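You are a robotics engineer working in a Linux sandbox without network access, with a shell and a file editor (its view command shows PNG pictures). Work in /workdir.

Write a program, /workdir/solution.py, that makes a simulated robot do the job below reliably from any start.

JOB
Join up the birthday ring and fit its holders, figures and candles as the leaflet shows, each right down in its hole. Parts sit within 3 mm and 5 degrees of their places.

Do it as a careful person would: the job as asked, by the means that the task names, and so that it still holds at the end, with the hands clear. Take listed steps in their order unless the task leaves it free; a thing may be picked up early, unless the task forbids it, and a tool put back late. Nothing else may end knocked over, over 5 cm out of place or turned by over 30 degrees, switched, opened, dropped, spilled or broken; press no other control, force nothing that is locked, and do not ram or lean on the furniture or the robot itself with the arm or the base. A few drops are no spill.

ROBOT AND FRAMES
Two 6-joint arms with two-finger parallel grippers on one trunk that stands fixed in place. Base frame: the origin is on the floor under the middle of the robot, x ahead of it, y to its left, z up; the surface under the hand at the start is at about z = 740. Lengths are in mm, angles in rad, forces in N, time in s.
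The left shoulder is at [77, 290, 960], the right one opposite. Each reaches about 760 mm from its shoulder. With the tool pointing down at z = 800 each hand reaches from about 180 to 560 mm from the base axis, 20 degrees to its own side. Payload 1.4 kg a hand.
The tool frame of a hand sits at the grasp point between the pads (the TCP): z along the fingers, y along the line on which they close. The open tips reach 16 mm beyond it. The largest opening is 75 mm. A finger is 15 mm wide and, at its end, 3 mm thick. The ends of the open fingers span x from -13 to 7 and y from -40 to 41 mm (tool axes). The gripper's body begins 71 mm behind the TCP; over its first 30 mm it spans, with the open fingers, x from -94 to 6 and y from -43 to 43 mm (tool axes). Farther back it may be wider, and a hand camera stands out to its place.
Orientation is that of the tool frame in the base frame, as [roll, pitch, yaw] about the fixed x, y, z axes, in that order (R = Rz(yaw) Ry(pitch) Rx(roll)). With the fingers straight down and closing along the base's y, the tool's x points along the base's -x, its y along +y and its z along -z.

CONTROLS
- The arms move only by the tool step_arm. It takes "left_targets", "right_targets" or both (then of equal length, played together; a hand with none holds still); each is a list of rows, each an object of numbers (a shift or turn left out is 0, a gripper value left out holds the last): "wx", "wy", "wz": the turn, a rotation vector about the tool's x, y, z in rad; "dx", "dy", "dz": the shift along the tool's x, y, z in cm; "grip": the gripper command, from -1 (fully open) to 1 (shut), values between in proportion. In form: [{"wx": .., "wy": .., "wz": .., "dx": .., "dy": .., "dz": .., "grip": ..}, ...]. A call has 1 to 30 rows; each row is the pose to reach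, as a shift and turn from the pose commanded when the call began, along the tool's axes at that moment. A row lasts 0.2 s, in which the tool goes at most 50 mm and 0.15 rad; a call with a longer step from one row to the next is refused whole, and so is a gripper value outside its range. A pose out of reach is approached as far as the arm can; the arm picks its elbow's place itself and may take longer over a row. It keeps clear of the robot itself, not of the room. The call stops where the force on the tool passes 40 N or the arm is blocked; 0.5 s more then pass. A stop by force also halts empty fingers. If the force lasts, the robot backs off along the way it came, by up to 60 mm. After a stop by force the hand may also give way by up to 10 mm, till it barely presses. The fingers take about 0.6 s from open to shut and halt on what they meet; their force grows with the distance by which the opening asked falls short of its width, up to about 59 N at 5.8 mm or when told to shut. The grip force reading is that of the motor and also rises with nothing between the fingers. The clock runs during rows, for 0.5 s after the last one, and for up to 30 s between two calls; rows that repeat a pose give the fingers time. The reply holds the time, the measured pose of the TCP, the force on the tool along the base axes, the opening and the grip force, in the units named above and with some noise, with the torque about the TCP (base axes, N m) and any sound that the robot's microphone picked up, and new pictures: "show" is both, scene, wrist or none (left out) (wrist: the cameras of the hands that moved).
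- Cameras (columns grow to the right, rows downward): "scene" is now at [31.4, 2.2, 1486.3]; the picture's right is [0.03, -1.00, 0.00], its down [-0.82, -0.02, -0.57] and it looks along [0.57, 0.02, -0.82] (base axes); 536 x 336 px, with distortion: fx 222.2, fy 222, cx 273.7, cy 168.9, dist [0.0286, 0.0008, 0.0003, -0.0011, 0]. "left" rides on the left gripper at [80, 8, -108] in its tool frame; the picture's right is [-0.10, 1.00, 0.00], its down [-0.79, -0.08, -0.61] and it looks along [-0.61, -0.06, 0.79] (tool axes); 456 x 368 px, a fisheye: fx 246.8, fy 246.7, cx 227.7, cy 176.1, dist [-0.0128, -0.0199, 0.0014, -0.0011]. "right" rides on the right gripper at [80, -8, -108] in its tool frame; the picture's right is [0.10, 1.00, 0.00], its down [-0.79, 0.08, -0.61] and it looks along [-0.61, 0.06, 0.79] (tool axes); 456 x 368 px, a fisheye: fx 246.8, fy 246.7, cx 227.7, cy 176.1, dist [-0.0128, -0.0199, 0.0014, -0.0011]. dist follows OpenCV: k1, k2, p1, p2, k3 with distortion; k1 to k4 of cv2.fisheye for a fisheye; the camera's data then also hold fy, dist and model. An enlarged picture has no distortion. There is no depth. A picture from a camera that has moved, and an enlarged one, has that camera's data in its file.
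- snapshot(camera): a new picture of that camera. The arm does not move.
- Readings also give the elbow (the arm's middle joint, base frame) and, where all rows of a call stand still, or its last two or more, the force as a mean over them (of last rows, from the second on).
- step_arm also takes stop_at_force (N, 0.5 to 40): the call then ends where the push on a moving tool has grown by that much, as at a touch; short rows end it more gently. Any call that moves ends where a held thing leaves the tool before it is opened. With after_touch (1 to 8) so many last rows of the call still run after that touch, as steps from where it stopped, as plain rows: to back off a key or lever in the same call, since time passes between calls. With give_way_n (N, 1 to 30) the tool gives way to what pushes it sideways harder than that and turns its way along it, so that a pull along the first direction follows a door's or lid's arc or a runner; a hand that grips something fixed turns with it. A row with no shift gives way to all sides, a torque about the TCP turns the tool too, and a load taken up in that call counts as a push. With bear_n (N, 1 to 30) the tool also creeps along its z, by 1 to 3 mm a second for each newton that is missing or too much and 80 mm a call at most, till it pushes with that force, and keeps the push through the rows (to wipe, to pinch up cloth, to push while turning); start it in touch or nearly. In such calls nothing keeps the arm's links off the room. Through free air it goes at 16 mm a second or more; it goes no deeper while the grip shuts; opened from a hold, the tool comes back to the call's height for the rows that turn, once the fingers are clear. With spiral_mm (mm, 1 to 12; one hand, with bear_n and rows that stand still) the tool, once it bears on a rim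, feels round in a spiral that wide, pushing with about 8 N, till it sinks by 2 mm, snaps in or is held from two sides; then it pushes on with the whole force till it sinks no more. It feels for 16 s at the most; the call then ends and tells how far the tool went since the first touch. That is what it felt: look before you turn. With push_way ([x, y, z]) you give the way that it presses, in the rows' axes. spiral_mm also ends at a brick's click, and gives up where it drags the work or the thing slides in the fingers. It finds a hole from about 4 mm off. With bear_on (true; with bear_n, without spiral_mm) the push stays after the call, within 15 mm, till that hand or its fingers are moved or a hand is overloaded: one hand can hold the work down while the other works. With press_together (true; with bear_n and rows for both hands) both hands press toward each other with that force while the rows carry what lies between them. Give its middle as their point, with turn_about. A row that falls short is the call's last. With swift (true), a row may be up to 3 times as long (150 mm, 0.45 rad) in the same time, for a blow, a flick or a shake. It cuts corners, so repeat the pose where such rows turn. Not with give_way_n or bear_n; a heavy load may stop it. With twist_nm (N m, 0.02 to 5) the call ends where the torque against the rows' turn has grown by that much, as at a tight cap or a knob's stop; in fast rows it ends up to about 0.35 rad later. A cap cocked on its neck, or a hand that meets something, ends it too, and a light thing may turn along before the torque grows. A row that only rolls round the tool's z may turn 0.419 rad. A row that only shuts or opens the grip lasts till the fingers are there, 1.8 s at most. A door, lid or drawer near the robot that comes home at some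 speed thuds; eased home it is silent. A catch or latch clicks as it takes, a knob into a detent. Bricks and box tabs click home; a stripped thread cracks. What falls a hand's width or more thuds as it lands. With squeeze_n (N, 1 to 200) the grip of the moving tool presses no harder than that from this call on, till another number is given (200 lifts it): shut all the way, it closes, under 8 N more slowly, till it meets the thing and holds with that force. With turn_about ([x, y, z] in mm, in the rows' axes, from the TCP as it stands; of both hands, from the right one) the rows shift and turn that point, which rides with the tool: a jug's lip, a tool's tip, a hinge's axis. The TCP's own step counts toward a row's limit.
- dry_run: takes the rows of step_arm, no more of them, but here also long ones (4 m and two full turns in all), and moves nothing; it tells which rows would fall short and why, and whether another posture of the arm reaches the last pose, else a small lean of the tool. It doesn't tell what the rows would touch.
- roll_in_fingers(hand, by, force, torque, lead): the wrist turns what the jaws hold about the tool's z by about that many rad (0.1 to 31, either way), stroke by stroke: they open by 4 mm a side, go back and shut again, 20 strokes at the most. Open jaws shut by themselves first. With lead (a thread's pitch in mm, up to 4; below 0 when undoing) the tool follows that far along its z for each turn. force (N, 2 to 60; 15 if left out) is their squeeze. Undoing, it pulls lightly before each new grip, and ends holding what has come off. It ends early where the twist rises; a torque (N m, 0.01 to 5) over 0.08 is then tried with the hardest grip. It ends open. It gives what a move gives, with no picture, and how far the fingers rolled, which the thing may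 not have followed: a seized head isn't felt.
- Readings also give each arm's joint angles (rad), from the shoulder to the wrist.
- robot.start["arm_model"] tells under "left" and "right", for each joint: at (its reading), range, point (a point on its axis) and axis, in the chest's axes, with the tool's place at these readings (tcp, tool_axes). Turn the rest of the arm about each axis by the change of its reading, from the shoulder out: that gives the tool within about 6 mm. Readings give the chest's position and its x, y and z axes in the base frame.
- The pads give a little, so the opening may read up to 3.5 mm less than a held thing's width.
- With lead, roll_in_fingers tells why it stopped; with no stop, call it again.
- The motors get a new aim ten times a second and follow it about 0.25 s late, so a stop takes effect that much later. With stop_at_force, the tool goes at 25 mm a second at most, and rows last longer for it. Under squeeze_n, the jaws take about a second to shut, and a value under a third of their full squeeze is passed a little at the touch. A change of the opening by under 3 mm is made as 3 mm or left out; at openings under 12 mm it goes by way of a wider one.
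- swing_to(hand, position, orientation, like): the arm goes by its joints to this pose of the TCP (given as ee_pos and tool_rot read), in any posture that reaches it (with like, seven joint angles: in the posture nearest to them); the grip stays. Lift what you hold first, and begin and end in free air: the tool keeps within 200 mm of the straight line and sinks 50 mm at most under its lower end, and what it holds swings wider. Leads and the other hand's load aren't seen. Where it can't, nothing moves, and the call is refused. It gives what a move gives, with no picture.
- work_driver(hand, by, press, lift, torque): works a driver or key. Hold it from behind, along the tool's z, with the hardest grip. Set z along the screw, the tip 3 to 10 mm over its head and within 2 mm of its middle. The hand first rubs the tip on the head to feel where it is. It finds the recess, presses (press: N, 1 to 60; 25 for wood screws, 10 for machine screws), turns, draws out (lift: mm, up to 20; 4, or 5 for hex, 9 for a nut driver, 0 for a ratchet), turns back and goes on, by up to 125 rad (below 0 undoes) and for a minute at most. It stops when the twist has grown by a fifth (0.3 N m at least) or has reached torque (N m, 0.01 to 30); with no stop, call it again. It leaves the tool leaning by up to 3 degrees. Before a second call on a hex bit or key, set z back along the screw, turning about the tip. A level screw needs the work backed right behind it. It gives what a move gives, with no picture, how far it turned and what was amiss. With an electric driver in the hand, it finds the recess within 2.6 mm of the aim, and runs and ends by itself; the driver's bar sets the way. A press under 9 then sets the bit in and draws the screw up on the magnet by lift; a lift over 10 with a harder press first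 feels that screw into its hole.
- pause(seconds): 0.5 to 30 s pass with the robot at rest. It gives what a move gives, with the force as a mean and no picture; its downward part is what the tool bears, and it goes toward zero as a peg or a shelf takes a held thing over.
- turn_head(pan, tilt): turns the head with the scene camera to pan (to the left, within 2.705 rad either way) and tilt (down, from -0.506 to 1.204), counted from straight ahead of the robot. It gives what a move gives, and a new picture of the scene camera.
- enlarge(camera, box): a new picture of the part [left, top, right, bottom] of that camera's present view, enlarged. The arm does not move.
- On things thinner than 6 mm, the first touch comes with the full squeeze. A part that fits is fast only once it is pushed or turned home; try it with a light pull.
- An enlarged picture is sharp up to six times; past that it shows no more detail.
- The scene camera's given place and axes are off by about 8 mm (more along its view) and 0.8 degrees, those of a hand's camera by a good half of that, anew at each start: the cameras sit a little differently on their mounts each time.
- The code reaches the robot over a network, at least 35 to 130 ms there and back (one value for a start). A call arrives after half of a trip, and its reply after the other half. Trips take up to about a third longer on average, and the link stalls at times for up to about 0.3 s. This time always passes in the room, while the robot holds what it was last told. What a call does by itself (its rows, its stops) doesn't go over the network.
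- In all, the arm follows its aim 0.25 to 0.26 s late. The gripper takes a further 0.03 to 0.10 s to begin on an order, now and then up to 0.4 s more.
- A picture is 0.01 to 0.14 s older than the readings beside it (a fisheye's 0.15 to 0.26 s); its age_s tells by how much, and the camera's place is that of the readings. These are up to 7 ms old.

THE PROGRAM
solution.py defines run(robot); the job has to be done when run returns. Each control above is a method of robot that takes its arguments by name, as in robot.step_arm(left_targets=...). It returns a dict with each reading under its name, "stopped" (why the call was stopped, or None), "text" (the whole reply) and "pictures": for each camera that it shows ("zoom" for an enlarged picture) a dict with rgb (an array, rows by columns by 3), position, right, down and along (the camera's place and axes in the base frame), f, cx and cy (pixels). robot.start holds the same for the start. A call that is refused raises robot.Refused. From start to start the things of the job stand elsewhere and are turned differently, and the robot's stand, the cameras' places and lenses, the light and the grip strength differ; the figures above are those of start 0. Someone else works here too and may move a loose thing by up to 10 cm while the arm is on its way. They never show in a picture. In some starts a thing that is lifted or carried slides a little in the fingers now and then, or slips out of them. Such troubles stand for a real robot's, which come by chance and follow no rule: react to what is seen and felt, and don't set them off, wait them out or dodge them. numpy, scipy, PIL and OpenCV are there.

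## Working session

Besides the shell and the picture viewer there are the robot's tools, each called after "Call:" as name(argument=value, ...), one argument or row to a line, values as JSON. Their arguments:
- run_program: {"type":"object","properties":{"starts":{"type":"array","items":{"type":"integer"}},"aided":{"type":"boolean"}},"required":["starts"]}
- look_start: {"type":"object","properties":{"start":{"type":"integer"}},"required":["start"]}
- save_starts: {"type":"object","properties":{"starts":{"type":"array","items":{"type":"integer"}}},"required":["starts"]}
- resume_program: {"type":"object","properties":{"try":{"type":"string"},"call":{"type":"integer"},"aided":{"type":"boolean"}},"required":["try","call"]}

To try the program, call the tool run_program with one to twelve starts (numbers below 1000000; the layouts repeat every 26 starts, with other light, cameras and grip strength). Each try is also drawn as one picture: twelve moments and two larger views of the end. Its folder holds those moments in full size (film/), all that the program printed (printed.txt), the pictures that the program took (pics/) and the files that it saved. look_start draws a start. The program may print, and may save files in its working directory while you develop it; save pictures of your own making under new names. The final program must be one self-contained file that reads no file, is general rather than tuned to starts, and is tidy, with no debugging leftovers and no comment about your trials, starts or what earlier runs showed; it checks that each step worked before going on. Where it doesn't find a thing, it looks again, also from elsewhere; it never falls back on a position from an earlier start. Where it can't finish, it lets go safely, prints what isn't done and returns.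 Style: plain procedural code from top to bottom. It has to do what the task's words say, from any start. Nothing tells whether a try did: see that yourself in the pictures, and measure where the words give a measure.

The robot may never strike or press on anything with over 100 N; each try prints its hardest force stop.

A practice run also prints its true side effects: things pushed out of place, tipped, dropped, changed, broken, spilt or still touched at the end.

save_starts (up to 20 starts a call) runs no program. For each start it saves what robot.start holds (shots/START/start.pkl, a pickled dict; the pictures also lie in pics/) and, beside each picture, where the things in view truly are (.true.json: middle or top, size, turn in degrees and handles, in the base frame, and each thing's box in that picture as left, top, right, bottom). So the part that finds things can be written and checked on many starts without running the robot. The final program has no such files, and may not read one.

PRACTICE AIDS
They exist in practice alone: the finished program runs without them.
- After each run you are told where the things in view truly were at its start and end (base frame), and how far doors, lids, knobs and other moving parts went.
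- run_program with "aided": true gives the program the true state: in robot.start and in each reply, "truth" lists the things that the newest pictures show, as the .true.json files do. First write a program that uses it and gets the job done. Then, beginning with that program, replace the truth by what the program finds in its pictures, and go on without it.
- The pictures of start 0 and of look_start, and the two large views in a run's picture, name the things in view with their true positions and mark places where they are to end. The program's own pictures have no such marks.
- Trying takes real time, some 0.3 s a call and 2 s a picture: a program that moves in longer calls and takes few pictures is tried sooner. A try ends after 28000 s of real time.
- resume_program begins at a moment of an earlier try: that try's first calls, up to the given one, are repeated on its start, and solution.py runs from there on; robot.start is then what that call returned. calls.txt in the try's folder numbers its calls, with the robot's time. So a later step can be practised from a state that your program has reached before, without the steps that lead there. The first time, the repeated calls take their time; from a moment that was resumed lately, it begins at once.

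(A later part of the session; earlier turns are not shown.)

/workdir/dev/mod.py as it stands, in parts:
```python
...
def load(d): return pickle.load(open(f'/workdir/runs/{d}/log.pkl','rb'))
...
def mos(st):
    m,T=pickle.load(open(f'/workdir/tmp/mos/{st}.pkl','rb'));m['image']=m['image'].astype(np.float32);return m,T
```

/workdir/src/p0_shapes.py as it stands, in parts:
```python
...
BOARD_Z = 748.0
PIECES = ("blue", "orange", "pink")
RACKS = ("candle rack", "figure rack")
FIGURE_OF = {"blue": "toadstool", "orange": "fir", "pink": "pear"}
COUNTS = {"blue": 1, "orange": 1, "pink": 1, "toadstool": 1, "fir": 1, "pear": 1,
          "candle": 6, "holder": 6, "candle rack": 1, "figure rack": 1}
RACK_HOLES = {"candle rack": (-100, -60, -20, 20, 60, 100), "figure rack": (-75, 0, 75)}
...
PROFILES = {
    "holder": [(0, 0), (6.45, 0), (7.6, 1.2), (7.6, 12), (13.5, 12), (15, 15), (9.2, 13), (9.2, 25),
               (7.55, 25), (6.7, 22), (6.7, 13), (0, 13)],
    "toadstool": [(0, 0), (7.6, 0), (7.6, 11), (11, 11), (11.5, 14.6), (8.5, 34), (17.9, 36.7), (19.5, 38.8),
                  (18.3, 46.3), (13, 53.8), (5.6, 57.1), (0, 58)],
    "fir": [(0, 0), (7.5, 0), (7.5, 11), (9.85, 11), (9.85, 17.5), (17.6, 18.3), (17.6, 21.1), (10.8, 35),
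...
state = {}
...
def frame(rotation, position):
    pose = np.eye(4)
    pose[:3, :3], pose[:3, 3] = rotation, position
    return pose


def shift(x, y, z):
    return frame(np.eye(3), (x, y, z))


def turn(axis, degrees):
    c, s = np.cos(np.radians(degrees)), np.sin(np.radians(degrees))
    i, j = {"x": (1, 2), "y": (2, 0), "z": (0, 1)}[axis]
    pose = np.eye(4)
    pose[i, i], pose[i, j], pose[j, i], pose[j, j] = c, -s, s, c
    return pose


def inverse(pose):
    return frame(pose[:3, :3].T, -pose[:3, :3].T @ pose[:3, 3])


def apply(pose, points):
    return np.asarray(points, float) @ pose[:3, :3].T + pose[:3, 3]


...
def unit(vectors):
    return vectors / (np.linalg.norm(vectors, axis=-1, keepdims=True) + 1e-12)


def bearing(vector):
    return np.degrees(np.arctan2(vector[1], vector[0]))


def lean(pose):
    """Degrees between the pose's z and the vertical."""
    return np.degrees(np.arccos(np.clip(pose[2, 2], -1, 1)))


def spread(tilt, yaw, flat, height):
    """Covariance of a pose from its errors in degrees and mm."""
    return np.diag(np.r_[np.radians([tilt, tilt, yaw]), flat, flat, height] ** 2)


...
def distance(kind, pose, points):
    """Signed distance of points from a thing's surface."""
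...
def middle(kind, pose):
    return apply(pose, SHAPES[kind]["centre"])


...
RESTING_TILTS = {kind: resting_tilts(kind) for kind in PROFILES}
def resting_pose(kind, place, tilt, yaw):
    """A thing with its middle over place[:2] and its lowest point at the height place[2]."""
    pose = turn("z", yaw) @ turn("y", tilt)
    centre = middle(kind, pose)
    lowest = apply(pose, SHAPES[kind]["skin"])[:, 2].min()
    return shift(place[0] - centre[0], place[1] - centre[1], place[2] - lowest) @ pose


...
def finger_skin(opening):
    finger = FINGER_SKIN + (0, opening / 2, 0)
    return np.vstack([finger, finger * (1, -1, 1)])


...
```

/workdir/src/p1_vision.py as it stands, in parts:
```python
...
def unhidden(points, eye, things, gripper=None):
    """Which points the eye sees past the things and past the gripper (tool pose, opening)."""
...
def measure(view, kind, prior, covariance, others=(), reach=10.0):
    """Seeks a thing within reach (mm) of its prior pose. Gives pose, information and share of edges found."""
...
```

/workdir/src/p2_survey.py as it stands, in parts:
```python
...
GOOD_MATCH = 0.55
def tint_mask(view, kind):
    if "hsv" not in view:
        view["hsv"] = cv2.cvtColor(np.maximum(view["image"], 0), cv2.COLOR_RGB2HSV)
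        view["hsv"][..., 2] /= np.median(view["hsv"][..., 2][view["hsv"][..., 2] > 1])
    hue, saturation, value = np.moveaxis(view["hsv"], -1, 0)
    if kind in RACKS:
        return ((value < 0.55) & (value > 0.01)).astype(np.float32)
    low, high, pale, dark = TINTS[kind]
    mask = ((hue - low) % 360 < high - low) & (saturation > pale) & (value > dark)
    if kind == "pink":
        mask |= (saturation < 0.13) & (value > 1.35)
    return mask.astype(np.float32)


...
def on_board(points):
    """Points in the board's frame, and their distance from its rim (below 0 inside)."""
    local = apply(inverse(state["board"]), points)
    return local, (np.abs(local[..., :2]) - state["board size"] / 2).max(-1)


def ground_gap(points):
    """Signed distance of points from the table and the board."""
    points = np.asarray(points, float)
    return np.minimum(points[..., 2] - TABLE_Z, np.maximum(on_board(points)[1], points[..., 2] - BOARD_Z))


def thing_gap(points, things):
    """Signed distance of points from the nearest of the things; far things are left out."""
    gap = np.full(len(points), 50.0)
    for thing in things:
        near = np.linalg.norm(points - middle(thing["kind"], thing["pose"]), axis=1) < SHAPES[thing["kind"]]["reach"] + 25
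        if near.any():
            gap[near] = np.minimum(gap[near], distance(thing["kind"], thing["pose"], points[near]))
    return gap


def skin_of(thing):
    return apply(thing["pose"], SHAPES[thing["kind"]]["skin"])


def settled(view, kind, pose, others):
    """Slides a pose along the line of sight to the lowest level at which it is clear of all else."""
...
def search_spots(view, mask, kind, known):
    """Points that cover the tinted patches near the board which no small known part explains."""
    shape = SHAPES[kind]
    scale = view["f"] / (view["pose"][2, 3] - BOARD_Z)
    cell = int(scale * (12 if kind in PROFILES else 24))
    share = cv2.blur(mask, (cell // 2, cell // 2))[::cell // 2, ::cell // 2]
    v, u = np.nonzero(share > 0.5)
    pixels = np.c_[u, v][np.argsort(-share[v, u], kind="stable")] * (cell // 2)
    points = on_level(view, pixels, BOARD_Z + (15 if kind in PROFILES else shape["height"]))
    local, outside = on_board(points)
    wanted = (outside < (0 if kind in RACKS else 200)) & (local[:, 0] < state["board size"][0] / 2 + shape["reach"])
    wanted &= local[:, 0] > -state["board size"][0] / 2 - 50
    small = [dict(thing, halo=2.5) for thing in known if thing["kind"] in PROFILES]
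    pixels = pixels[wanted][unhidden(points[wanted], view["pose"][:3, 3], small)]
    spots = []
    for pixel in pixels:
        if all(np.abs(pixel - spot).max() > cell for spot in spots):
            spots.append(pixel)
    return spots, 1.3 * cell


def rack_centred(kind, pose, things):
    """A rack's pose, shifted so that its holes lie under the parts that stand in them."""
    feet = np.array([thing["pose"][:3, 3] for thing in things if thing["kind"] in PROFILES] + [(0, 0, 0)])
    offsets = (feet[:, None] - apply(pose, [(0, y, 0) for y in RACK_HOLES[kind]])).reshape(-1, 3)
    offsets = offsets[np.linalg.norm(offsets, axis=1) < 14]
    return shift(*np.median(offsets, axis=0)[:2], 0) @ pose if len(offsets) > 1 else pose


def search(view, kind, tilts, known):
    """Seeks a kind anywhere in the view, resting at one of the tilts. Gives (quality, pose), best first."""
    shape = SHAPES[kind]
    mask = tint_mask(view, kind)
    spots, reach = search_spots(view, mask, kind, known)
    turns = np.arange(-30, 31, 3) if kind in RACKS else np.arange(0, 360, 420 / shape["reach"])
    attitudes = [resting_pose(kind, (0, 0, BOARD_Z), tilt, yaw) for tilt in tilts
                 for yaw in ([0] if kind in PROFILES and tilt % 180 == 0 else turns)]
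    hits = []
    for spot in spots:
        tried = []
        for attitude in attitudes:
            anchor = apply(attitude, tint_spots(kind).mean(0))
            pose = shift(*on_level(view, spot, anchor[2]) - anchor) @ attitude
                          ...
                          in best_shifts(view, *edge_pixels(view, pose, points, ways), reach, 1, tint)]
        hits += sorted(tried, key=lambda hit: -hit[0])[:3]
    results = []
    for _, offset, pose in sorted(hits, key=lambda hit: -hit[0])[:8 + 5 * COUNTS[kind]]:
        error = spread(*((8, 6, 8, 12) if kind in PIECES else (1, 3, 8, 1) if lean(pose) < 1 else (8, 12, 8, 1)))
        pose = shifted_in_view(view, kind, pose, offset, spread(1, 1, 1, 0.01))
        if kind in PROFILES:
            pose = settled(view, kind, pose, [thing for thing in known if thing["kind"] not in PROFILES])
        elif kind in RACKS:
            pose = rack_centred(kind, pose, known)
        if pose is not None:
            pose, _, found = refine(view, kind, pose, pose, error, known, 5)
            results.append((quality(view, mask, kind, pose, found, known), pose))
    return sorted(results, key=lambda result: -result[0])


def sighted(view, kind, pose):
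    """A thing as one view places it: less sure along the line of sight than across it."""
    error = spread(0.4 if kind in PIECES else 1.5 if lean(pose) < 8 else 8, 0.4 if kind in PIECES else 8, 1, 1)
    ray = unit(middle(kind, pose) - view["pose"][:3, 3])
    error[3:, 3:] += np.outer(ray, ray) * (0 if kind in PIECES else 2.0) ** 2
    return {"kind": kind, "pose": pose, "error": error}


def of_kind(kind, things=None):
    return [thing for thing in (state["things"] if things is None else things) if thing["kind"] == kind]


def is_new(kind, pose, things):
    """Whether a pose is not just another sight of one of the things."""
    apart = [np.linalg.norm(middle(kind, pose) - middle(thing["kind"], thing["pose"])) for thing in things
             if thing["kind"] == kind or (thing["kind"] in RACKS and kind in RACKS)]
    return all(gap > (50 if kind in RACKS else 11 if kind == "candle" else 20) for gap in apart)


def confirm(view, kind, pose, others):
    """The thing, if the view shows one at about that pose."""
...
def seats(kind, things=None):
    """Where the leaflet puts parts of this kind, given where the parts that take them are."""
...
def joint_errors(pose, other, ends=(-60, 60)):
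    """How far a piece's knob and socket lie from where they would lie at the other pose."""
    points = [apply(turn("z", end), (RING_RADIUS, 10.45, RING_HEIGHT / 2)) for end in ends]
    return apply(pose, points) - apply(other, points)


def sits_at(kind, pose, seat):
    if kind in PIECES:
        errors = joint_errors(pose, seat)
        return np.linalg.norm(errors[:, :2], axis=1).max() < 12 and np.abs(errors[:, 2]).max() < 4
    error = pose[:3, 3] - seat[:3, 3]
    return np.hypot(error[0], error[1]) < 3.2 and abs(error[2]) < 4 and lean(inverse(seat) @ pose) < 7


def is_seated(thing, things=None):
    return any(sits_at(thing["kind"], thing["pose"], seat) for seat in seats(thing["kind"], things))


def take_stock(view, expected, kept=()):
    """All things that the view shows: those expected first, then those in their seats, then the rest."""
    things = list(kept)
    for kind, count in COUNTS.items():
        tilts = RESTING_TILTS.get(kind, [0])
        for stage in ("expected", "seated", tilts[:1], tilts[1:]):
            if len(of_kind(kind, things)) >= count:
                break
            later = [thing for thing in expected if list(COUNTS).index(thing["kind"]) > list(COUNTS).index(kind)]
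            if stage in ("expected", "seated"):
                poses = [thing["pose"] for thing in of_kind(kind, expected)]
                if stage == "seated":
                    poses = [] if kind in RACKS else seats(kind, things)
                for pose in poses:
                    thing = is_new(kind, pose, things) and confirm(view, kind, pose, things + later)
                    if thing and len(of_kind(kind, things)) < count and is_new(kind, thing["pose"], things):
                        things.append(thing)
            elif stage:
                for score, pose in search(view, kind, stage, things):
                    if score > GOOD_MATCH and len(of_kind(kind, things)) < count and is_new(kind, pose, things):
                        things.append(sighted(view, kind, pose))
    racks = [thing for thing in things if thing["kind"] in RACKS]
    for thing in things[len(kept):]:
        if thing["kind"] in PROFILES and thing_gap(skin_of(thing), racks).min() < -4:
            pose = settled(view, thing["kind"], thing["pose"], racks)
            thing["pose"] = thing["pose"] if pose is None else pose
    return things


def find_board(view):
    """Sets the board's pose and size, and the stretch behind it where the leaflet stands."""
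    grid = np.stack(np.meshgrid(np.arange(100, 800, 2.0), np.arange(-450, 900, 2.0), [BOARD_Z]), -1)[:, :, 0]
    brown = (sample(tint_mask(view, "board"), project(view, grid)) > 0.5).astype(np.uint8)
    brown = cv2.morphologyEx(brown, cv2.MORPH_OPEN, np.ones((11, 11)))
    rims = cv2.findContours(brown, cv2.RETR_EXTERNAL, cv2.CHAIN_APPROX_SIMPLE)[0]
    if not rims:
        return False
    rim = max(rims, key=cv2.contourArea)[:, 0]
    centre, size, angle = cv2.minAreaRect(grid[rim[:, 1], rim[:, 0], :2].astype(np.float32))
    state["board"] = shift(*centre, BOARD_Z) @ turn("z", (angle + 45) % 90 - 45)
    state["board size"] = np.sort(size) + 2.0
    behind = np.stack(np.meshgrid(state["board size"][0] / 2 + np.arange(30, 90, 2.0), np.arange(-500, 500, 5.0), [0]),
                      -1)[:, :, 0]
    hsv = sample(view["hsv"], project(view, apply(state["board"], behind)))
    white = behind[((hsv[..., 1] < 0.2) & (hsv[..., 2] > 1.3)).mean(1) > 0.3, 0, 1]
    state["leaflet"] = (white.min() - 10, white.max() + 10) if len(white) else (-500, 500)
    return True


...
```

```bash
cd /workdir; cat > src/p3_arms.py <<'E'


# ---------------------------------------------------------------- the arms
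# Joint angles are in degrees. An arm's "fit" holds what its readings leave out: six joint offsets,
# the sag of four joints for each N m, and the shift of the shoulder. Its "drift" is the rest of the
# error near the place where its camera last looked.

SIDES = {"left": 1, "right": -1}
JOINT_AXES = "zyyyxz"
LINKS = np.array([(20, 0, 0), (0, 0, 264), (-60, 0, 245), (0, 0, 74), (0, 0, 0), (44, 0, 166.25)])
JOINT_LIMITS = np.array([(-140, -88, 22, -87.5, -87.5, -117.5), (140, 118, 174.5, 87.5, 87.5, 117.5)])
USUAL_FIT = np.array([0, -1.5, -1, 0, 0, 0, 0.25, 0.25, 0.8, 1.0, 0, 0, 0])
FIT_SPREAD = np.array([1.5, 2.5, 2.5, 2.5, 2, 2, 0.15, 0.2, 0.7, 1.0, 10, 10, 4])
JOINT_PLAY = spread(0.3, 0.3, 1.5, 1.0)


def shoulder(hand):
    return np.array([60.0, 300.0 * SIDES[hand], 960.0])


def joint_frames(hand, angles):
    """A frame at each joint, and last the tool's."""
    poses = [shift(*shoulder(hand))]
    for axis, angle, link in zip(JOINT_AXES, angles, LINKS):
        poses.append(poses[-1] @ turn(axis, angle) @ shift(*link))
    return poses


def joint_angles(hand, tools):
    """The angles that reach one or many tool poses; out of reach, the elbow is straight."""
    rotation = tools[..., :3, :3]
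    wrist = tools[..., :3, 3] - rotation @ LINKS[5] - shoulder(hand)
    swing = np.arctan2(wrist[..., 1], wrist[..., 0])
    c, s = np.cos(swing)[..., None], np.sin(swing)[..., None]
    ahead, aside = c * rotation[..., 0, :] + s * rotation[..., 1, :], c * rotation[..., 1, :] - s * rotation[..., 0, :]
    pitch = np.arctan2(ahead[..., 2], rotation[..., 2, 2]) % (2 * np.pi)
    out = np.hypot(wrist[..., 0], wrist[..., 1]) - LINKS[0, 0] - LINKS[3, 2] * np.sin(pitch)
    up = wrist[..., 2] - LINKS[3, 2] * np.cos(pitch)
    upper, lower = LINKS[1, 2], np.linalg.norm(LINKS[2])
    cosine = np.clip((out ** 2 + up ** 2 - upper ** 2 - lower ** 2) / (2 * upper * lower), -1, 1)
    lift = np.arctan2(out, up) - np.arctan2(lower * np.sqrt(1 - cosine ** 2), upper + lower * cosine)
    elbow = np.arccos(cosine) - np.arctan2(LINKS[2, 0], LINKS[2, 2])
    return np.degrees(np.stack([swing, lift, elbow, pitch - lift - elbow, -np.arcsin(np.clip(aside[..., 2], -1, 1)),
                                np.arctan2(aside[..., 0], aside[..., 1])], -1))


def bending(hand, angles, fit):
    """How far the joints truly stand from their readings."""
    poses = joint_frames(hand, angles)
    at = [pose[:3, 3] for pose in poses]
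    masses = np.array([1.3, 1.0, 0.45, 1.0])
    centres = np.array([(at[1] + at[2]) / 2, (at[2] + at[3]) / 2, at[4], apply(poses[6], (-44, 0, -100))])
    torques = []
    for joint in range(1, 5):
        lever = masses[joint - 1:] @ (centres[joint - 1:] - at[joint]) * 9.81e-3
        axis = poses[joint][:3, "xyz".index(JOINT_AXES[joint])]
        torques.append(lever[0] * axis[1] - lever[1] * axis[0])
    return fit[:6] + np.r_[0, fit[6:10] * torques, 0]


def fitted_tool(hand, angles, fit):
    return shift(*fit[10:]) @ joint_frames(hand, angles + bending(hand, angles, fit))[-1]


def tool_at(hand, angles):
    """Where the tool truly is at these readings."""
    return state[hand]["drift"] @ fitted_tool(hand, angles, state[hand]["fit"])


def angles_for(hand, tool):
    """The readings at which the tool truly is at that pose, or as near as the joints allow."""
    fit = state[hand]["fit"]
    angles = true = joint_angles(hand, shift(*-fit[10:]) @ inverse(state[hand]["drift"]) @ tool)
    for _ in range(3):
        angles = true - bending(hand, angles, fit)
    return np.clip(angles, *JOINT_LIMITS)


def read_tool(hand):
    reply = state["reply"]
    return frame(Rotation.from_euler("xyz", reply[hand + "_tool_rot"]).as_matrix(), reply[hand + "_ee_pos"])


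def true_tool(hand):
    return tool_at(hand, joint_angles(hand, read_tool(hand)))


def opening_of(hand):
    return state["reply"][hand + "_width"]


def pointing(heading, tilt):
    """The tool pointing down, tipped by tilt towards heading, its camera behind."""
    return turn("z", heading) @ turn("y", 180 - tilt)


def raised(pose, height):
    return shift(0, 0, height) @ pose
E
cat > src/p4_plan.py <<'E'


# ---------------------------------------------------------------- planning
# A hold is a dict: "grip" (the tool's pose in the part's frame), "width" (what the fingers close on),
# "opening" (before and after) and "cost". Lower costs are better; what can't be done costs inf.

# For each turned part: height of the grip, how far the fingertips go past it, width there, cost.
GRIP_PLACES = {"holder": [(22.5, 5.5, 18.4, 0), (5, 4, 15.2, 6)],
               "toadstool": [(39.5, 9, 39, 0)],
               "fir": [(36.4, 6.5, 29.4, 0), (52, 6.5, 21.4, 1.5)],
               "pear": [(24.7, 8, 37.4, 0)],
               "candle": [(58, 14, 12, 0), (40, 12, 12, 1.5)]}
CAMERA_PLACE = (80, 0, -108)


def make_holds(kind):
    if kind in PIECES:
        places = [(turn("z", angle) @ shift(RING_RADIUS, 0, 12) @ turn("z", way), 7, 47, (angle / 30) ** 2)
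                  for angle in range(-45, 46, 15) for way in (-90, 90)]
        tilts = range(-30, 46, 5)
    else:
        places = [(shift(0, 0, height), *rest) for height, *rest in GRIP_PLACES[kind]]
        tilts = [*range(-65, 66, 5), *range(-180, -70, 15), *range(75, 180, 15)]
    holds = []
    for place, depth, width, cost in places:
        for tilt in tilts:
            slant = np.radians(np.clip(np.degrees(np.arcsin(np.sin(np.radians(tilt)))), -45, 45))
            pad = 3.5 * np.sin(slant), 0, 15.7 - (depth - 5 * abs(np.sin(slant))) / np.cos(slant)
            grip = place @ pointing(0, tilt) @ inverse(shift(*pad))
            if distance(kind, np.eye(4), apply(grip, finger_skin(width))).min() > -1:
                holds += [{"grip": grip, "width": width, "opening": min(width + room, 75), "cost": cost + tight}
                          for room, tight in ((24, 0), (14, 1.5))]
    return holds


HOLDS = {kind: make_holds(kind) for kind in (*PIECES, *PROFILES)}


def spun(pose, side):
    """A turned part's pose, spun about its axis so that its y is nearest to side."""
    x = unit(np.cross(side, pose[:3, 2]))
    return frame(np.c_[x, np.cross(pose[:3, 2], x), pose[:3, 2]], pose[:3, 3])


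def stances(kind, pose):
    """The poses that mean the same for this part and let the fingers close level."""
    if kind in PIECES:
        return pose[None]
    if 15 < lean(pose) < 165:
        return np.array([spun(pose, np.cross((0, 0, way), pose[:3, 2])) for way in (-1, 1)])
    return np.array([spun(pose, turn("z", heading)[:3, 1]) for heading in range(0, 360, 12)])


def strain(hand, tools):
    """The cost of tool poses for the joints, and for the camera's angle of view."""
    fit = state[hand]["fit"]
    cost = 0
    for height, weight in ((0, 1.0), (35, 0.3)):
        angles = joint_angles(hand, shift(*-fit[10:]) @ raised(tools, height)) - bending(hand, (0, 35, 100, 25, 0, 0), fit)
        room = np.minimum(angles - JOINT_LIMITS[0], JOINT_LIMITS[1] - angles).min(-1)
        cost = cost + weight * np.where(room > 2.5, (np.maximum(18 - room, 0) / 9) ** 2, np.inf)
    tilt = np.degrees(np.arctan2(-tools[..., 2, 0], -tools[..., 2, 2]))
    cost = cost + ((tilt - 8) / 28) ** 2 + (angles[..., 4] / 50) ** 2 + (angles[..., 5] / 110) ** 2
    return np.where(np.abs(tilt) < 70, cost, np.inf)


def room_gap(points):
    """Distance of points from the table, the board, the leaflet and the bench on the right."""
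    local = on_board(points)[0]
    depth, length = state["board size"] / 2
    low, high = state["leaflet"]
    leaflet = np.maximum(0.87 * (depth + 20 - local[:, 0]) + 0.5 * local[:, 2],
                         np.maximum(low - local[:, 1], local[:, 1] - high))
    bench = np.maximum(local[:, 1] + length + 205, local[:, 2] - 230)
    return np.min([ground_gap(points), leaflet, bench], axis=0)


def clearance(tool, opening, things):
    """The gripper's distance from all else; its body counts as 5 mm larger than it is."""
    fingers = finger_skin(opening)
    points = apply(tool, np.vstack([fingers, BODY_SKIN]))
    extra = np.clip(-np.r_[fingers[:, 2], BODY_SKIN[:, 2]] / 12, 0, 5)
    gap = (room_gap(points) - extra).min()
    return gap if gap < 0 else min(gap, (thing_gap(points, things) - extra).min())


def crowding(kind, pose, tool, opening, others):
    """The cost of what stands near the gripper, or between its camera and the part."""
    gap = clearance(tool, opening, [{"kind": kind, "pose": pose}, *others])
    if gap > 1.5:
        gap = min(gap, clearance(raised(tool, 20), opening, others))
    if gap <= 1.5:
        return np.inf
    spots = apply(pose, SHAPES[kind]["skin"][::len(SHAPES[kind]["skin"]) // 12])
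    seen = unhidden(spots + (0, 0, 12), apply(raised(tool, 15), CAMERA_PLACE), others).mean()
    return (max(8 - gap, 0) / 3.5) ** 2 + 8 * (1 - seen) ** 2


def best_tool(hand, kind, poses, hold, others, limit=np.inf):
    """The cheapest way to have the part in that hold at one of the poses. Gives cost, tool pose, part pose."""
    tools = poses @ hold["grip"]
    costs = strain(hand, tools)
    best = limit, None, None
    for i in np.argsort(costs):
        if costs[i] >= best[0] - 0.2:
            break
        cost = costs[i] + crowding(kind, poses[i], tools[i], hold["opening"], others)
        if cost < best[0]:
            best = cost, tools[i], poses[i]
    return best if best[1] is not None else (np.inf, None, None)


def others_than(*things):
    return [other for other in state["things"] if not any(other is thing for thing in things)]


def plan_move(thing, goals, others, limit=np.inf):
    """The cheapest hand and hold that take a thing to one of the goals, or None."""
    kind, holds = thing["kind"], HOLDS[thing["kind"]]
    grips = np.array([hold["grip"] for hold in holds])
    starts, ends = stances(kind, thing["pose"]), np.vstack([stances(kind, goal) for goal in goals])
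    options = []
    for hand in SIDES:
        pick, put = (strain(hand, poses[:, None] @ grips).min(0) for poses in (starts, ends))
        extra = 0.5 * (hand != state["busy hand"]) + thing.get("failures", {}).get(hand, 0)
        options += [(pick[i] + put[i] + hold["cost"] + extra, put[i], hold["cost"] + extra, hand, hold)
                    for i, hold in enumerate(holds)]
    plan = None
    for hope, least_put, extra, hand, hold in sorted(options, key=lambda option: option[0]):
        if hope >= limit - 0.3:
            break
        pick, tool, _ = best_tool(hand, kind, starts, hold, others, limit - extra - least_put)
        if tool is not None:
            put, _, goal = best_tool(hand, kind, ends, hold, others, limit - extra - pick)
            if goal is not None:
                limit = pick + put + extra
                plan = {"cost": limit, "thing": thing, "hand": hand, "hold": hold, "tool": tool, "goal": goal}
    return plan


def ring_room(pose):
    """Points that cover the ring whose blue piece has that pose."""
    return apply(pose, np.vstack([np.c_[arc((0, 0), radius, 0, 355, 72), np.full(72, 8)] for radius in (66, 90, 113)]))


def ring_fits(pose, things, margin):
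    points = ring_room(pose)
    return on_board(points)[1].max() < 8 - margin and thing_gap(points, things).min() > 3 + margin


def blue_goals(blue):
    """Poses for the blue piece that leave room for the ring, nearest to the board's free middle first."""
    small = [thing for thing in others_than(blue) if thing["kind"] not in PIECES]
    racks = [thing for thing in small if thing["kind"] in RACKS]
    yaw = bearing(state["board"][:3, 0])
    grid = sorted(((x, y) for x in range(-30, 31, 15) for y in range(-100, 201, 15)), key=lambda at: np.hypot(at[0] + 15, at[1]))
    for things in (small, racks):
        poses = [shift(*apply(state["board"], (x, y, 0))) @ turn("z", yaw + angle) for x, y in grid for angle in (0, -30, 30)]
        poses = [pose for pose in poses if ring_fits(pose, things, 20) and not in_the_way(blue, pose)]
        if poses:
            return poses[:9]
    return []


def in_the_way(thing, goal, margin=6):
    """The loose things that lie where the thing is to go."""
    return [other for other in others_than(thing) if other["kind"] not in RACKS and not is_done(other)
            and distance(thing["kind"], goal, skin_of(other)).min() < margin]


def resting_places(thing, tilts):
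    """Free places on the board outside the ring; for each a list of poses in which the thing can lie there."""
    kind, others = thing["kind"], others_than(thing)
    depth, length = state["board size"] / 2
    points = apply(state["board"], [(x, y, 8) for x in np.arange(30 - depth, depth - 29, 20)
                                    for y in np.arange(30 - length, length - 29, 20)])
    ring = np.vstack([ring_room(blue["pose"]) for blue in of_kind("blue", others)] + [np.zeros((1, 3))])
    ring_gap = np.linalg.norm(points[:, None] - ring, axis=2).min(1)
    free = np.min([thing_gap(points, others), ring_gap, 10 - on_board(points)[1]], axis=0)
    wish = (380, 440) if kind in PIECES else (340, 20)
    costs = np.linalg.norm(points[:, :2] - wish, axis=1) / 100 + np.maximum(45 - free, 0) / 6
    places, taken = [], []
    for point in points[np.argsort(costs)]:
        if len(places) < 6 and all(np.linalg.norm(point - other) > 45 for other in taken):
            poses = [resting_pose(kind, (*point[:2], BOARD_Z), tilt, yaw) for tilt in tilts
                     for yaw in ([0] if kind in PROFILES and tilt % 180 == 0 else range(0, 360, 30))]
            poses = [pose for pose in poses if on_board(middle(kind, pose))[1] < -SHAPES[kind]["reach"] / 2
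                     and thing_gap(apply(pose, SHAPES[kind]["skin"]), others).min() > 15
                     and distance(kind, pose, ring).min() > 15]
            if poses:
                taken.append(point)
                places.append(poses)
    return places


def plan_detour(thing, goals):
    """A move to a resting place from which the thing reaches a goal, or at least lies more upright."""
    kind, others = thing["kind"], others_than(thing)
    tilts = RESTING_TILTS.get(kind, [0])
    for tilt in tilts:
        plans = []
        for poses in resting_places(thing, [tilt]):
            for pose in poses:
                first = plan_move(thing, [pose], others)
                second = first and (plan_move({"kind": kind, "pose": pose}, goals, others) if goals else {"cost": 0})
                if second or (first and tilt < lean(thing["pose"]) - 20):
                    plans.append(dict(first, cost=first["cost"] + (second["cost"] if second else 50), rest=True))
            if any(plan["cost"] < 12 for plan in plans):
                break
        if plans:
            return min(plans, key=lambda plan: plan["cost"])
    return None


def chord_error(orange, blue):
    """How much too long the gap is that the pink piece has to span."""
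    knob, socket = (apply(turn("z", end), (RING_RADIUS, 10.45, 0)) for end in (60, -60))
    return np.linalg.norm(apply(orange, knob) - apply(blue, socket)) - np.linalg.norm(knob - socket)


def is_done(thing):
    """Whether a part is where the leaflet wants it."""
    kind, pose = thing["kind"], thing["pose"]
    if thing is state["held"] or kind in RACKS:
        return False
    if kind == "blue":
        return lean(pose) < 2.5 and ring_fits(pose, [rack for rack in state["things"] if rack["kind"] in RACKS], 0)
    if kind not in PIECES:
        return is_seated(thing)
    if not is_seated(thing) or not is_done(of_kind("blue")[0]):
        return False
    blue = of_kind("blue")[0]["pose"]
    joint = joint_errors(pose, seats(kind)[0], (-60,) if kind == "orange" else (60,))
    closed = kind == "pink" or abs(chord_error(pose, blue)) < 1.1 or any(is_done(pink) for pink in of_kind("pink"))
    return np.linalg.norm(joint) < 3.5 and closed


def open_seats(kind):
    """The empty seats for a kind, those that are hardest to reach first."""
    filled = [thing["pose"] for thing in of_kind(kind) if is_done(thing)]
    empty = [seat for seat in seats(kind) if not any(sits_at(kind, pose, seat) for pose in filled)]
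    return sorted(empty, key=lambda seat: -np.linalg.norm(seat[:2, 3] - (60, -150)))


def missing_steps():
    """The kinds that are not all in place, in the leaflet's order."""
    return [kind for kind in (*PIECES, "holder", *FIGURE_OF.values(), "candle")
            if sum(is_done(thing) for thing in of_kind(kind)) < COUNTS[kind]]


def plan_step(kind):
    """The next move that brings a part of this kind to its place, or None."""
    loose = [thing for thing in of_kind(kind) if not is_done(thing)]
    if not loose:
        return None
    targets = [blue_goals(loose[0])] if kind == "blue" else [[seat] for seat in open_seats(kind)]
    for goals in filter(None, targets):
        obstacles = [other for other in in_the_way(loose[0], goals[0]) if other["kind"] != kind]
        if obstacles:
            return plan_detour(obstacles[0], [])
        plan = None
        for thing in loose:
            plan = plan_move(thing, goals, others_than(thing), plan["cost"] if plan else np.inf) or plan
        if plan is None or plan["cost"] > 20:
            detours = [plan_detour(thing, goals) for thing in loose if thing.get("detours", 0) < 3]
            plan = min(filter(None, [plan, *detours]), key=lambda plan: plan["cost"], default=None)
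        if plan:
            return plan
    return None
E
cat > tmp/pl.py <<'E'
exec(open('/workdir/dev/mod.py').read())
def tl(T): return int(np.degrees(np.arctan2(-T[2,0],-T[2,2])))
for st in map(int,sys.argv[1:]):
    state.update(pickle.load(open(f'/workdir/tmp/mos/{st}.world','rb')))
    for h in SIDES: state[h]=dict(fit=USUAL_FIT.copy(),drift=np.eye(4))
    state['held']=None;state['busy hand']='left';t0=time.time();o=[]
    for n in range(30):
        m=missing_steps()
        if not m: break
        for k in m:
            p=plan_step(k)
            if p or k in PIECES: break
            o.append('NO:'+k)
        if not p: o.append('STUCK');break
        t=p['thing'];o.append(f"{t['kind'][:2]}{p['hand'][0].upper()}{'*' if p.get('rest') else ''}{tl(p['tool'])}"+(f">{tl(p['goal']@p['hold']['grip'])}" if lean(t['pose'])>15 else '')+f":{p['cost']:.0f}")
        t['pose']=p['goal'];state['busy hand']=p['hand']
        if p.get('rest'): t['detours']=t.get('detours',0)+1
    print(st,' '.join(o),'%.0fs'%(time.time()-t0),flush=True)
E
sleep 200; (OMP_NUM_THREADS=1 timeout 280 python3 tmp/pl.py 0 1 3 5 &  OMP_NUM_THREADS=1 timeout 280 python3 tmp/pl.py 9 11 14 16; wait)
```

```text
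0 orL14:2 piL4:3 hoL4:1 hoL4:1 hoL4:1 hoL8:1 hoL14:1 hoR19:2 toL29:2 fiR*9>9:10 fiR-34>65:8 peR19:2 caL19:1 caL24:1 caL28:1 caL30:2 caR23:1 caR18:0 8s
9 orL*31:12 orL5:4 piL4:2 hoL4:1 hoL4:1 hoL4:1 hoL4:1 hoL19:1 hoR19:2 toL19:1 fiL34:2 peL10:0 caL23:1 caL23:1 caL28:2 caR33:2 caR23:1 caR18:0 8s
1 orL5:3 piL5:2 hoL4:1 hoL4:1 hoL4:1 hoL4:1 hoL14:1 hoR4:1 toR24:1 fiR24:1 peR4:1 caL15:1 caL23:1 caR13:1 caR14:0 caR5:0 caR7:0 7s
11 blL4:2 orL*24:7 orL0:5 piL4:4 hoL4:1 hoL5:1 hoL4:1 hoL4:1 hoL14:1 hoL19:1 toL14:0 fiL29:1 peL9:0 caL23:1 caL18:0 caL29:1 caR28:2 caR28:1 caR18:0 10s
3 orL4:3 piL4:2 hoL4:1 hoL4:1 hoL4:1 hoL8:1 hoL13:1 hoR-20>45:5 toL19:1 fiL33:2 peL9:0 caL19:1 caL23:1 caL28:1 caL33:2 caR23:1 caR18:0 6s
14 orL14:2 piL5:2 hoL5:1 hoL5:1 hoL4:1 hoL9:1 hoL9:1 hoR-9>59:8 toL29:2 fiR*7>9:10 fiR-34>65:8 peR14:1 caL20:1 caL22:1 caL27:1 caR29:2 caR17:0 caR17:0 8s
5 orL14:3 piL0:5 hoL5:1 hoL5:1 hoL4:1 hoL4:1 hoL4:1 hoL9:1 toL10:0 fiL34:2 peL10:0 caL7:0 caL17:1 caL22:1 caL27:1 caR17:1 caR17:0 9s
16 blL4:2 orL*35:11 orL5:2 piL4:2 hoL4:1 hoL4:1 hoL4:1 hoL4:1 hoL4:1 hoL9:1 toL9:0 fiL14:1 peL9:0 caL15:0 caL10:0 caL13:0 caL8:0 caL7:0 caL22:1 13s
```

```bash
cd /workdir
python3 - <<'E'
p='/workdir/src/p2_survey.py';s=open(p).read()
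s=s.replace("    return spots, 1.3 * cell\n","    return spots, cell * (3 if kind in RACKS else 1.3)\n")
open(p,'w').write(s)
exec(open('/workdir/dev/mod.py').read())
for st in (2,4,10,11,13,17,18,21,22,23,25,24):
    v,TH=mos(st);W=pickle.load(open(f'/workdir/tmp/mos/{st}.world','rb'));state.update(W);T=W['things'];E=[]
    for t in TH:
        c=[middle(x['kind'],x['pose']) if t['kind'] not in PIECES else apply(x['pose'],(70.7,0,10)) for x in of_kind(t['kind'],T)]
        E.append(min((x-t['centre'] for x in c),key=np.linalg.norm))
    E=np.array(E);m=np.median(E,0);m[2]=0
    print(st,[(t['kind'],t['centre'].round().tolist(),(e-m).round(1).tolist(),round(float(on_board(t['centre']+m)[1]),1)) for t,e in zip(TH,E) if np.abs(e-m).max()>4])
E
```

```text
2 [('candle', [535.0, 50.0, 792.0], [2.2, 0.2, 7.9], -61.0)]
4 [('orange', [520.0, 420.0, 758.0], [-4.3, 1.7, -1.6], -69.3), ('pink', [345.0, 504.0, 758.0], [-7.2, -1.0, 0.3], -38.7)]
10 [('candle', [527.0, 92.0, 792.0], [0.8, 0.1, 8.0], -59.9), ('candle', [526.0, 52.0, 792.0], [4.7, -0.1, 0.1], -60.5)]
11 [('orange', [563.0, 547.0, 758.0], [4.2, -2.8, 0.4], -34.3), ('pink', [316.0, 551.0, 758.0], [4.3, -0.2, -1.6], -37.8), ('candle', [535.0, 0.0, 792.0], [0.2, -0.4, 8.0], -59.4), ('candle', [535.0, -40.0, 792.0], [4.1, -1.1, -0.0], -59.2)]
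13 [('blue', [430.0, 305.0, 758.0], [-4.4, 0.4, -0.2], -109.9), ('orange', [517.0, 634.0, 758.0], [-12.1, 3.2, -2.5], -14.9), ('pink', [331.0, 657.0, 758.0], [-14.7, -3.4, 1.1], -35.6)]
17 [('orange', [556.0, 456.0, 758.0], [4.4, -0.2, -1.0], -42.9), ('candle', [535.0, -50.0, 792.0], [1.0, -0.7, 8.0], -60.7), ('candle', [535.0, -90.0, 792.0], [0.1, -0.7, 8.0], -60.4)]
18 [('candle', [485.0, 50.0, 792.0], [-1.1, 0.3, 8.1], -59.9), ('candle', [485.0, 10.0, 792.0], [1.2, 0.3, 8.0], -60.1)]
21 [('orange', [523.0, 595.0, 758.0], [5.1, -0.0, -2.3], -26.7), ('candle', [485.0, 50.0, 792.0], [0.2, 0.0, 8.0], -59.8), ('candle', [485.0, 10.0, 792.0], [0.2, -0.2, 8.0], -59.5), ('candle', [485.0, -30.0, 792.0], [-0.7, -0.5, 8.0], -59.1), ('candle', [485.0, -70.0, 792.0], [0.7, -0.9, 7.9], -58.8)]
22 [('candle', [485.0, 50.0, 792.0], [1.6, 1.1, 7.9], -60.3), ('candle', [485.0, 10.0, 792.0], [0.8, 0.5, 8.0], -60.6)]
23 [('candle', [535.0, -90.0, 792.0], [2.4, -0.6, 7.9], -59.6), ('candle', [535.0, -130.0, 792.0], [2.0, -0.9, 7.9], -59.6)]
25 [('candle', [535.0, 0.0, 792.0], [2.1, -0.6, 7.9], -60.0)]
24 [('orange', [577.0, 640.0, 758.0], [5.8, 0.0, -0.7], -23.1), ('pink', [345.0, 643.0, 758.0], [4.5, 0.4, 0.8], -52.0)]
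```

```bash
cd /workdir; python3 - <<'E'
p='/workdir/src/p2_survey.py';s=open(p).read()
a=s.index('    racks = [thing for thing in things if thing["kind"] in RACKS]\n');b=s.index('def find_board')
s=s[:a]+'''    for thing in things:
        if thing["kind"] in PROFILES:
            place_in_rack(view, thing, [other for other in things if other is not thing])
    return things


'''+s[b:]
s=s.replace('''def take_stock(view, expected, kept=()):''','''def place_in_rack(view, thing, others):
    """Measures a part anew if it stands in a rack or lies on one."""
    racks = [other for other in others if other["kind"] in RACKS]
    for hole in (rack["pose"] @ shift(0, y, 0) for rack in racks for y in RACK_HOLES[rack["kind"]]):
        if np.linalg.norm(hole[:3, 3] - thing["pose"][:3, 3]) < 12 and lean(thing["pose"]) < 12:
            thing.update(confirm(view, thing["kind"], hole, others) or {})
    if thing_gap(skin_of(thing), racks).min() < -4:
        pose = settled(view, thing["kind"], thing["pose"], racks)
        thing["pose"] = thing["pose"] if pose is None else pose


def take_stock(view, expected):''').replace("things = list(kept)","things = []")
open(p,'w').write(s)
E
(OMP_NUM_THREADS=1 python3 tmp/sv.py 15 17 18 21 22 23 25 & OMP_NUM_THREADS=1 python3 tmp/sv.py 0 2 7 10 11 6 14; wait) | sed 's/ 20 blue.*cand:/ cand:/'; python3 - <<'E'
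import pickle
L=pickle.load(open('/workdir/runs/006_start0/log.pkl','rb'))
for t,r in L: print(t,r.get('head pan, tilt'),{k:(p['f'],p['cx'],p['cy']) for k,p in r.get('pictures',{}).items()}, r.get('right_ee_pos'),r.get('left_ee_pos'))
L=pickle.load(open('/workdir/runs/010_start5/log.pkl','rb'))
print([(t,k.get('left_targets'),k.get('squeeze_n'),r['left_width'],r['t'],r['stopped']) for t,n,k,r in L if t=='grip'][:12])
print({k:(v if k!='rgb' else v.shape) for k,v in L[0][3]['pictures']['left'].items()}, list(L[0][3]))
E
```

```text
15 19 blue:97/48 oran:92/53 pink:98/60 toad:92/23 fir:30/12 firL:80 pear:93/40 cand:67/38 hold:82/79/37 cand:51/17 figu:99/16 | off [  6. -17.] max [7.9 1.8 0.8] [322. 781.] [-180  260] 20s
0 19 blue:97 oran:97/59 pink:97/56 toad:88/9 fir:30 firL:79 pear:93/38 cand:74/39 hold:83/82/42 cand:48 figu:97 | off [-3.  3.] max [3.2 1.  0.5] [320. 778.] [-205  245] 21s
17 19 blue:96/49 oran:97/59 pink:97/49 toad:92/21 fir:88 pear:93/35 cand:69/35 hold:85/79/35 cand:90/30 figu:18/17 | off [ 3. -5.] max [4.3 1.  1. ] [322. 781.] [-250  195] 17s
2 cand:90 figu:96 | off [12.  1.] max [0.8 1.6 1. ] [324. 786.] [-230  210] 17s
7 19 blue:97/48 oran:96/53 pink:97/49 toad:91/23 fir:82 pear:94/49 cand:74/39 hold:81/81/36 cand:47 figu:97 | off [-2.  7.] max [0.9 1.5 0.9] [322. 780.] [-245  210] 18s
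18 19 blue:97/48 oran:98/55 pink:96/55 toad:93/15 fir:88 pear:88/40 cand:72/37 hold:77/73/39 cand:91 figu: | off [-3.  2.] max [4.2 1.3 0.6] [321. 779.] [-250  195] 20s
10 19 blue:97/48 oran:97/50 pink:95/56 toad:92/11 fir:80 pear:93/34 cand:67/38 hold:81/78/37 cand:49/33 figu:94/40 | off [ 8. -9.] max [6.8 0.9 0.8] [321. 779.] [-245  200] 19s
21 cand:57/47 figu:92 | off [-2.  0.] max [ 9.9  2.2 15.6] [322. 780.] [-240  200] 26s
11 19 blue:91/51 oran:95/50 pink:98/56 toad:75 fir:87 pear:93/41 cand:65/34 hold:81/76/37 cand:86/26 figu:27/22 | off [-2.  3.] max [4.3 2.6 1.8] [319. 776.] [-215  225] 16s
22 cand:91 figu:97 | off [-7.  8.] max [3.7 1.6 0.8] [322. 781.] [-140  300] 19s
6 18 blue:96/48 oran:96/53 pink:95/50 toad:90/9 fir:84 pear:89/40 cand:72/34 hold:41/34/34 holdL:70/43/39 cand:86 figu: | off [1. 3.] max [98.   5.9  2.7] [320. 778.] [-235  215] 25s
23 cand:89 figu:97 | off [11.  6.] max [3.1 1.1 2.3] [320. 788.] [-240  200] 20s
25 19 blue:96/51 oran:98/59 pink:99/59 toad:92/17 fir:92 pear:93/46 cand:72/35 hold:82/78/39 cand:91/18 figu:16 | off [-6. -4.] max [3.5 1.1 1.8] [320. 780.] [-160  275] 19s
14 cand:85/47 figu:97/11 | off [-9. -5.] max [5.2 3.9 1.6] [318. 778.] [-250  190] 25s
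l [0.028, 0.97] {} [317.7, -106.8, 969.0] [59.1, 563.2, 1028.8]
r [0.028, 0.97] {} [231.3, -452.8, 1028.6] [59.9, 562.4, 1028.7]
head [0.302, 1.002] {'scene': (222.2, 273.7, 168.9)} [231.2, -452.4, 1028.6] [59.9, 562.4, 1028.7]
z None {'zoom': (994.7, 244.1, 419.7)} None None
z None {'zoom': (857.4, 29.5, 69.2)} None None
z None {'zoom': (737.9, 589.5, 218.4)} None None
z None {'zoom': (854.0, 327.5, 138.4)} None None
z None {'zoom': (1316.8, -140.8, 94.1)} None None
z None {'zoom': (1318.6, -100.0, -106.7)} None None
[('grip', [{'grip': 1}], 15, 17.6, 15.3, None), ('grip', [{'grip': -0.5}], None, 56.5, 21.9, None), ('grip', [{'grip': 1}], 15, 35.9, 34.7, None), ('grip', [{'grip': -0.5}], None, 55.9, 41.1, None), ('grip', [{'grip': 1}], 15, 37.8, 53.8, None), ('grip', [{'grip': -0.5}], None, 56.1, 60.0, None), ('grip', [{'grip': 1}], 15, 33.4, 73.7, None), ('grip', [{'grip': -0.5}], None, 56.5, 80.1, None), ('grip', [{'grip': 1}], 15, 11.2, 95.8, None), ('grip', [{'grip': -0.5}], None, 56.8, 102.3, None), ('grip', [{'grip': -1}], None, 74.8, 106.1, None), ('grip', [{'grip': 0}], None, 38.7, 109.3, None)]
{'position': array([ 220.5,  155.1, 1076. ]), 'right': array([ 9.740e-02,  9.952e-01, -7.000e-04]), 'down': array([ 0.7903, -0.0769,  0.6079]), 'along': array([ 0.6049, -0.0598, -0.794 ]), 'f': 246.8, 'cx': 227.7, 'cy': 176.1, 'fy': 246.7, 'dist': array([-0.0128, -0.0199,  0.0014, -0.0011]), 'model': 'fisheye', 'age_s': 0.252, 'rgb': (368, 456, 3)} ['stopped', 'text', 't', 'left_ee_pos', 'left_tool_rot', 'left_contact_force', 'left_ft_torque', 'left_width', 'left_grasp_force', 'left_joint angles', 'left_elbow', 'right_ee_pos', 'right_tool_rot', 'right_contact_force', 'right_ft_torque', 'right_width', 'right_grasp_force', 'right_joint angles', 'right_elbow', 'chest position',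 'chest axes', 'head pan, tilt', 'pictures', 'arm_model']
```

```bash
cd /workdir; python3 - <<'E'
p='/workdir/src/p0_shapes.py';s=open(p).read()
s=s.replace('''COUNTS = {"blue": 1, "orange": 1, "pink": 1, "toadstool": 1, "fir": 1, "pear": 1,
          "candle": 6, "holder": 6, "candle rack": 1, "figure rack": 1}''','''COUNTS = {"blue": 1, "orange": 1, "pink": 1, "toadstool": 1, "fir": 1, "pear": 1, "candle": 6, "holder": 6}''')
s=s.replace('RACKS = ("candle rack", "figure rack")\n','')
s=s.replace('RACK_HOLES','RACKS')
open(p,'w').write(s)
p='/workdir/src/p2_survey.py';s=open(p).read()
s=s.replace('RACK_HOLES','RACKS')
s=s.replace('''    if kind in RACKS:
        return ((value < 0.55) & (value > 0.01)).astype(np.float32)
''','')
s=s.replace('''    if kind in RACKS:
        return np.c_[np.full(7, -18.0), np.linspace(-90, 90, 7), np.full(7, 5.0)]
''','')
s=s.replace("(outside < (0 if kind in RACKS else 200))","(outside < 200)")
s=s.replace("cell * (3 if kind in RACKS else 1.3)","1.3 * cell")
a=s.index('def rack_centred');b=s.index('def search(view')
s=s[:a]+s[b:]
s=s.replace('''    turns = np.arange(-30, 31, 3) if kind in RACKS else np.arange(0, 360, 420 / shape["reach"])''','''    turns = np.arange(0, 360, 420 / shape["reach"])''')
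s=s.replace('''        elif kind in RACKS:
            pose = rack_centred(kind, pose, known)
''','')
s=s.replace('''    apart = [np.linalg.norm(middle(kind, pose) - middle(thing["kind"], thing["pose"])) for thing in things
             if thing["kind"] == kind or (thing["kind"] in RACKS and kind in RACKS)]
    return all(gap > (50 if kind in RACKS else 11 if kind == "candle" else 20) for gap in apart)
''','''    apart = [np.linalg.norm(middle(kind, pose) - middle(kind, thing["pose"])) for thing in of_kind(kind, things)]
    return all(gap > (11 if kind == "candle" else 20) for gap in apart)
''')
a=s.index('def take_stock');b=s.index('def find_board')
s=s[:a]+'''def find_rack(view, kind, things):
    """A rack, sought under the parts that may stand in it. Gives a list that holds it, or an empty one."""
    family = ("candle",) if kind == "candle rack" else FIGURE_OF.values()
    feet = [thing["pose"][:2, 3] for thing in things if thing["kind"] in family and lean(thing["pose"]) < 12]
    poses = [frame(state["board"][:3, :3], (*foot, BOARD_Z)) @ shift(0, -y, 0) for foot in feet for y in RACKS[kind]]
    fits = [measure(view, kind, pose, spread(0.1, 2, 4, 0.1), things, 6) for pose in poses]
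    pose, _, found = max(fits, key=lambda fit: fit[2], default=(None, None, 0))
    return [sighted(view, kind, pose)] if found > GOOD_MATCH else []


def take_stock(view, expected):
    """All things that the view shows: those expected first, then those in their seats, then the rest."""
    things = [thing for thing in expected if thing["kind"] in RACKS]
    for rank, (kind, count) in enumerate(COUNTS.items()):
        later = [thing for thing in expected if thing["kind"] in list(COUNTS)[rank + 1:]]
        for pose in [thing["pose"] for thing in of_kind(kind, expected)] + seats(kind, things + later):
            thing = is_new(kind, pose, things) and confirm(view, kind, pose, things + later)
            if thing and len(of_kind(kind, things)) < count and is_new(kind, thing["pose"], things):
                things.append(thing)
        tilts = RESTING_TILTS.get(kind, [0])
        for some in (tilts[:1], tilts[1:]):
            if some and len(of_kind(kind, things)) < count:
                for score, pose in search(view, kind, some, things):
                    if score > GOOD_MATCH and len(of_kind(kind, things)) < count and is_new(kind, pose, things):
                        things.append(sighted(view, kind, pose))
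    for kind in RACKS:
        things += [] if of_kind(kind, things) else find_rack(view, kind, things)
    for thing in things:
        if thing["kind"] in PROFILES:
            place_in_rack(view, thing, [other for other in things if other is not thing])
    return things


'''+s[b:]
open(p,'w').write(s)
E
(OMP_NUM_THREADS=1 python3 tmp/sv.py 13 14 15 16 17 18 19 20 21 22 23 24 25 > tmp/sv2.txt 2>&1 & OMP_NUM_THREADS=1 python3 tmp/sv.py 0 1 2 3 4 5 6 7 8 9 10 11 12 > tmp/sv1.txt; wait) ; cat tmp/sv1.txt tmp/sv2.txt | sed 's/blue.*max//; s/\] \[.*\]/]/' | tr '\n' ';'
```

```text
0 20  [3.8 0.9 0.5] 23s;1 20  [2.  1.4 1.1] 23s;2 20  [0.8 1.6 1. ] 21s;3 20  [3.2 1.2 1. ] 27s;4 20  [7.7 2.4 1.6] 21s;5 20  [2.9 0.9 0.5] 22s;6 19  [97.8  6.1  2.7] 26s;7 20  [0.8 1.6 0.9] 22s;8 20  [1.5 2.1 1.2] 20s;9 20  [3.9 2.6 5.9] 24s;10 20  [3.  0.8 0.8] 20s;11 20  [4.  2.7 1.6] 16s;12 20  [1.3 1.6 0.8] 19s;13 20  [15.4  3.8  2.5] 23s;14 20  [5.2 3.8 1.6] 25s;15 20  [6.9 1.8 0.8] 21s;16 20  [5.2 1.7 3.7] 23s;17 20  [4.2 1.2 1. ] 18s;18 20  [4.1 1.2 0.6] 24s;19 20  [2.5 1.9 1.8] 22s;20 20  [1.7 0.7 0.4] 21s;21 20  [4.8 1.3 2.3] 27s;22 20  [3.9 1.6 8.1] 20s;23 20  [2.8 1.1 2.3] 18s;24 20  [5.4 1.2 0.8] 19s;25 20  [2.9 1.1 0.4] 19s;
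```

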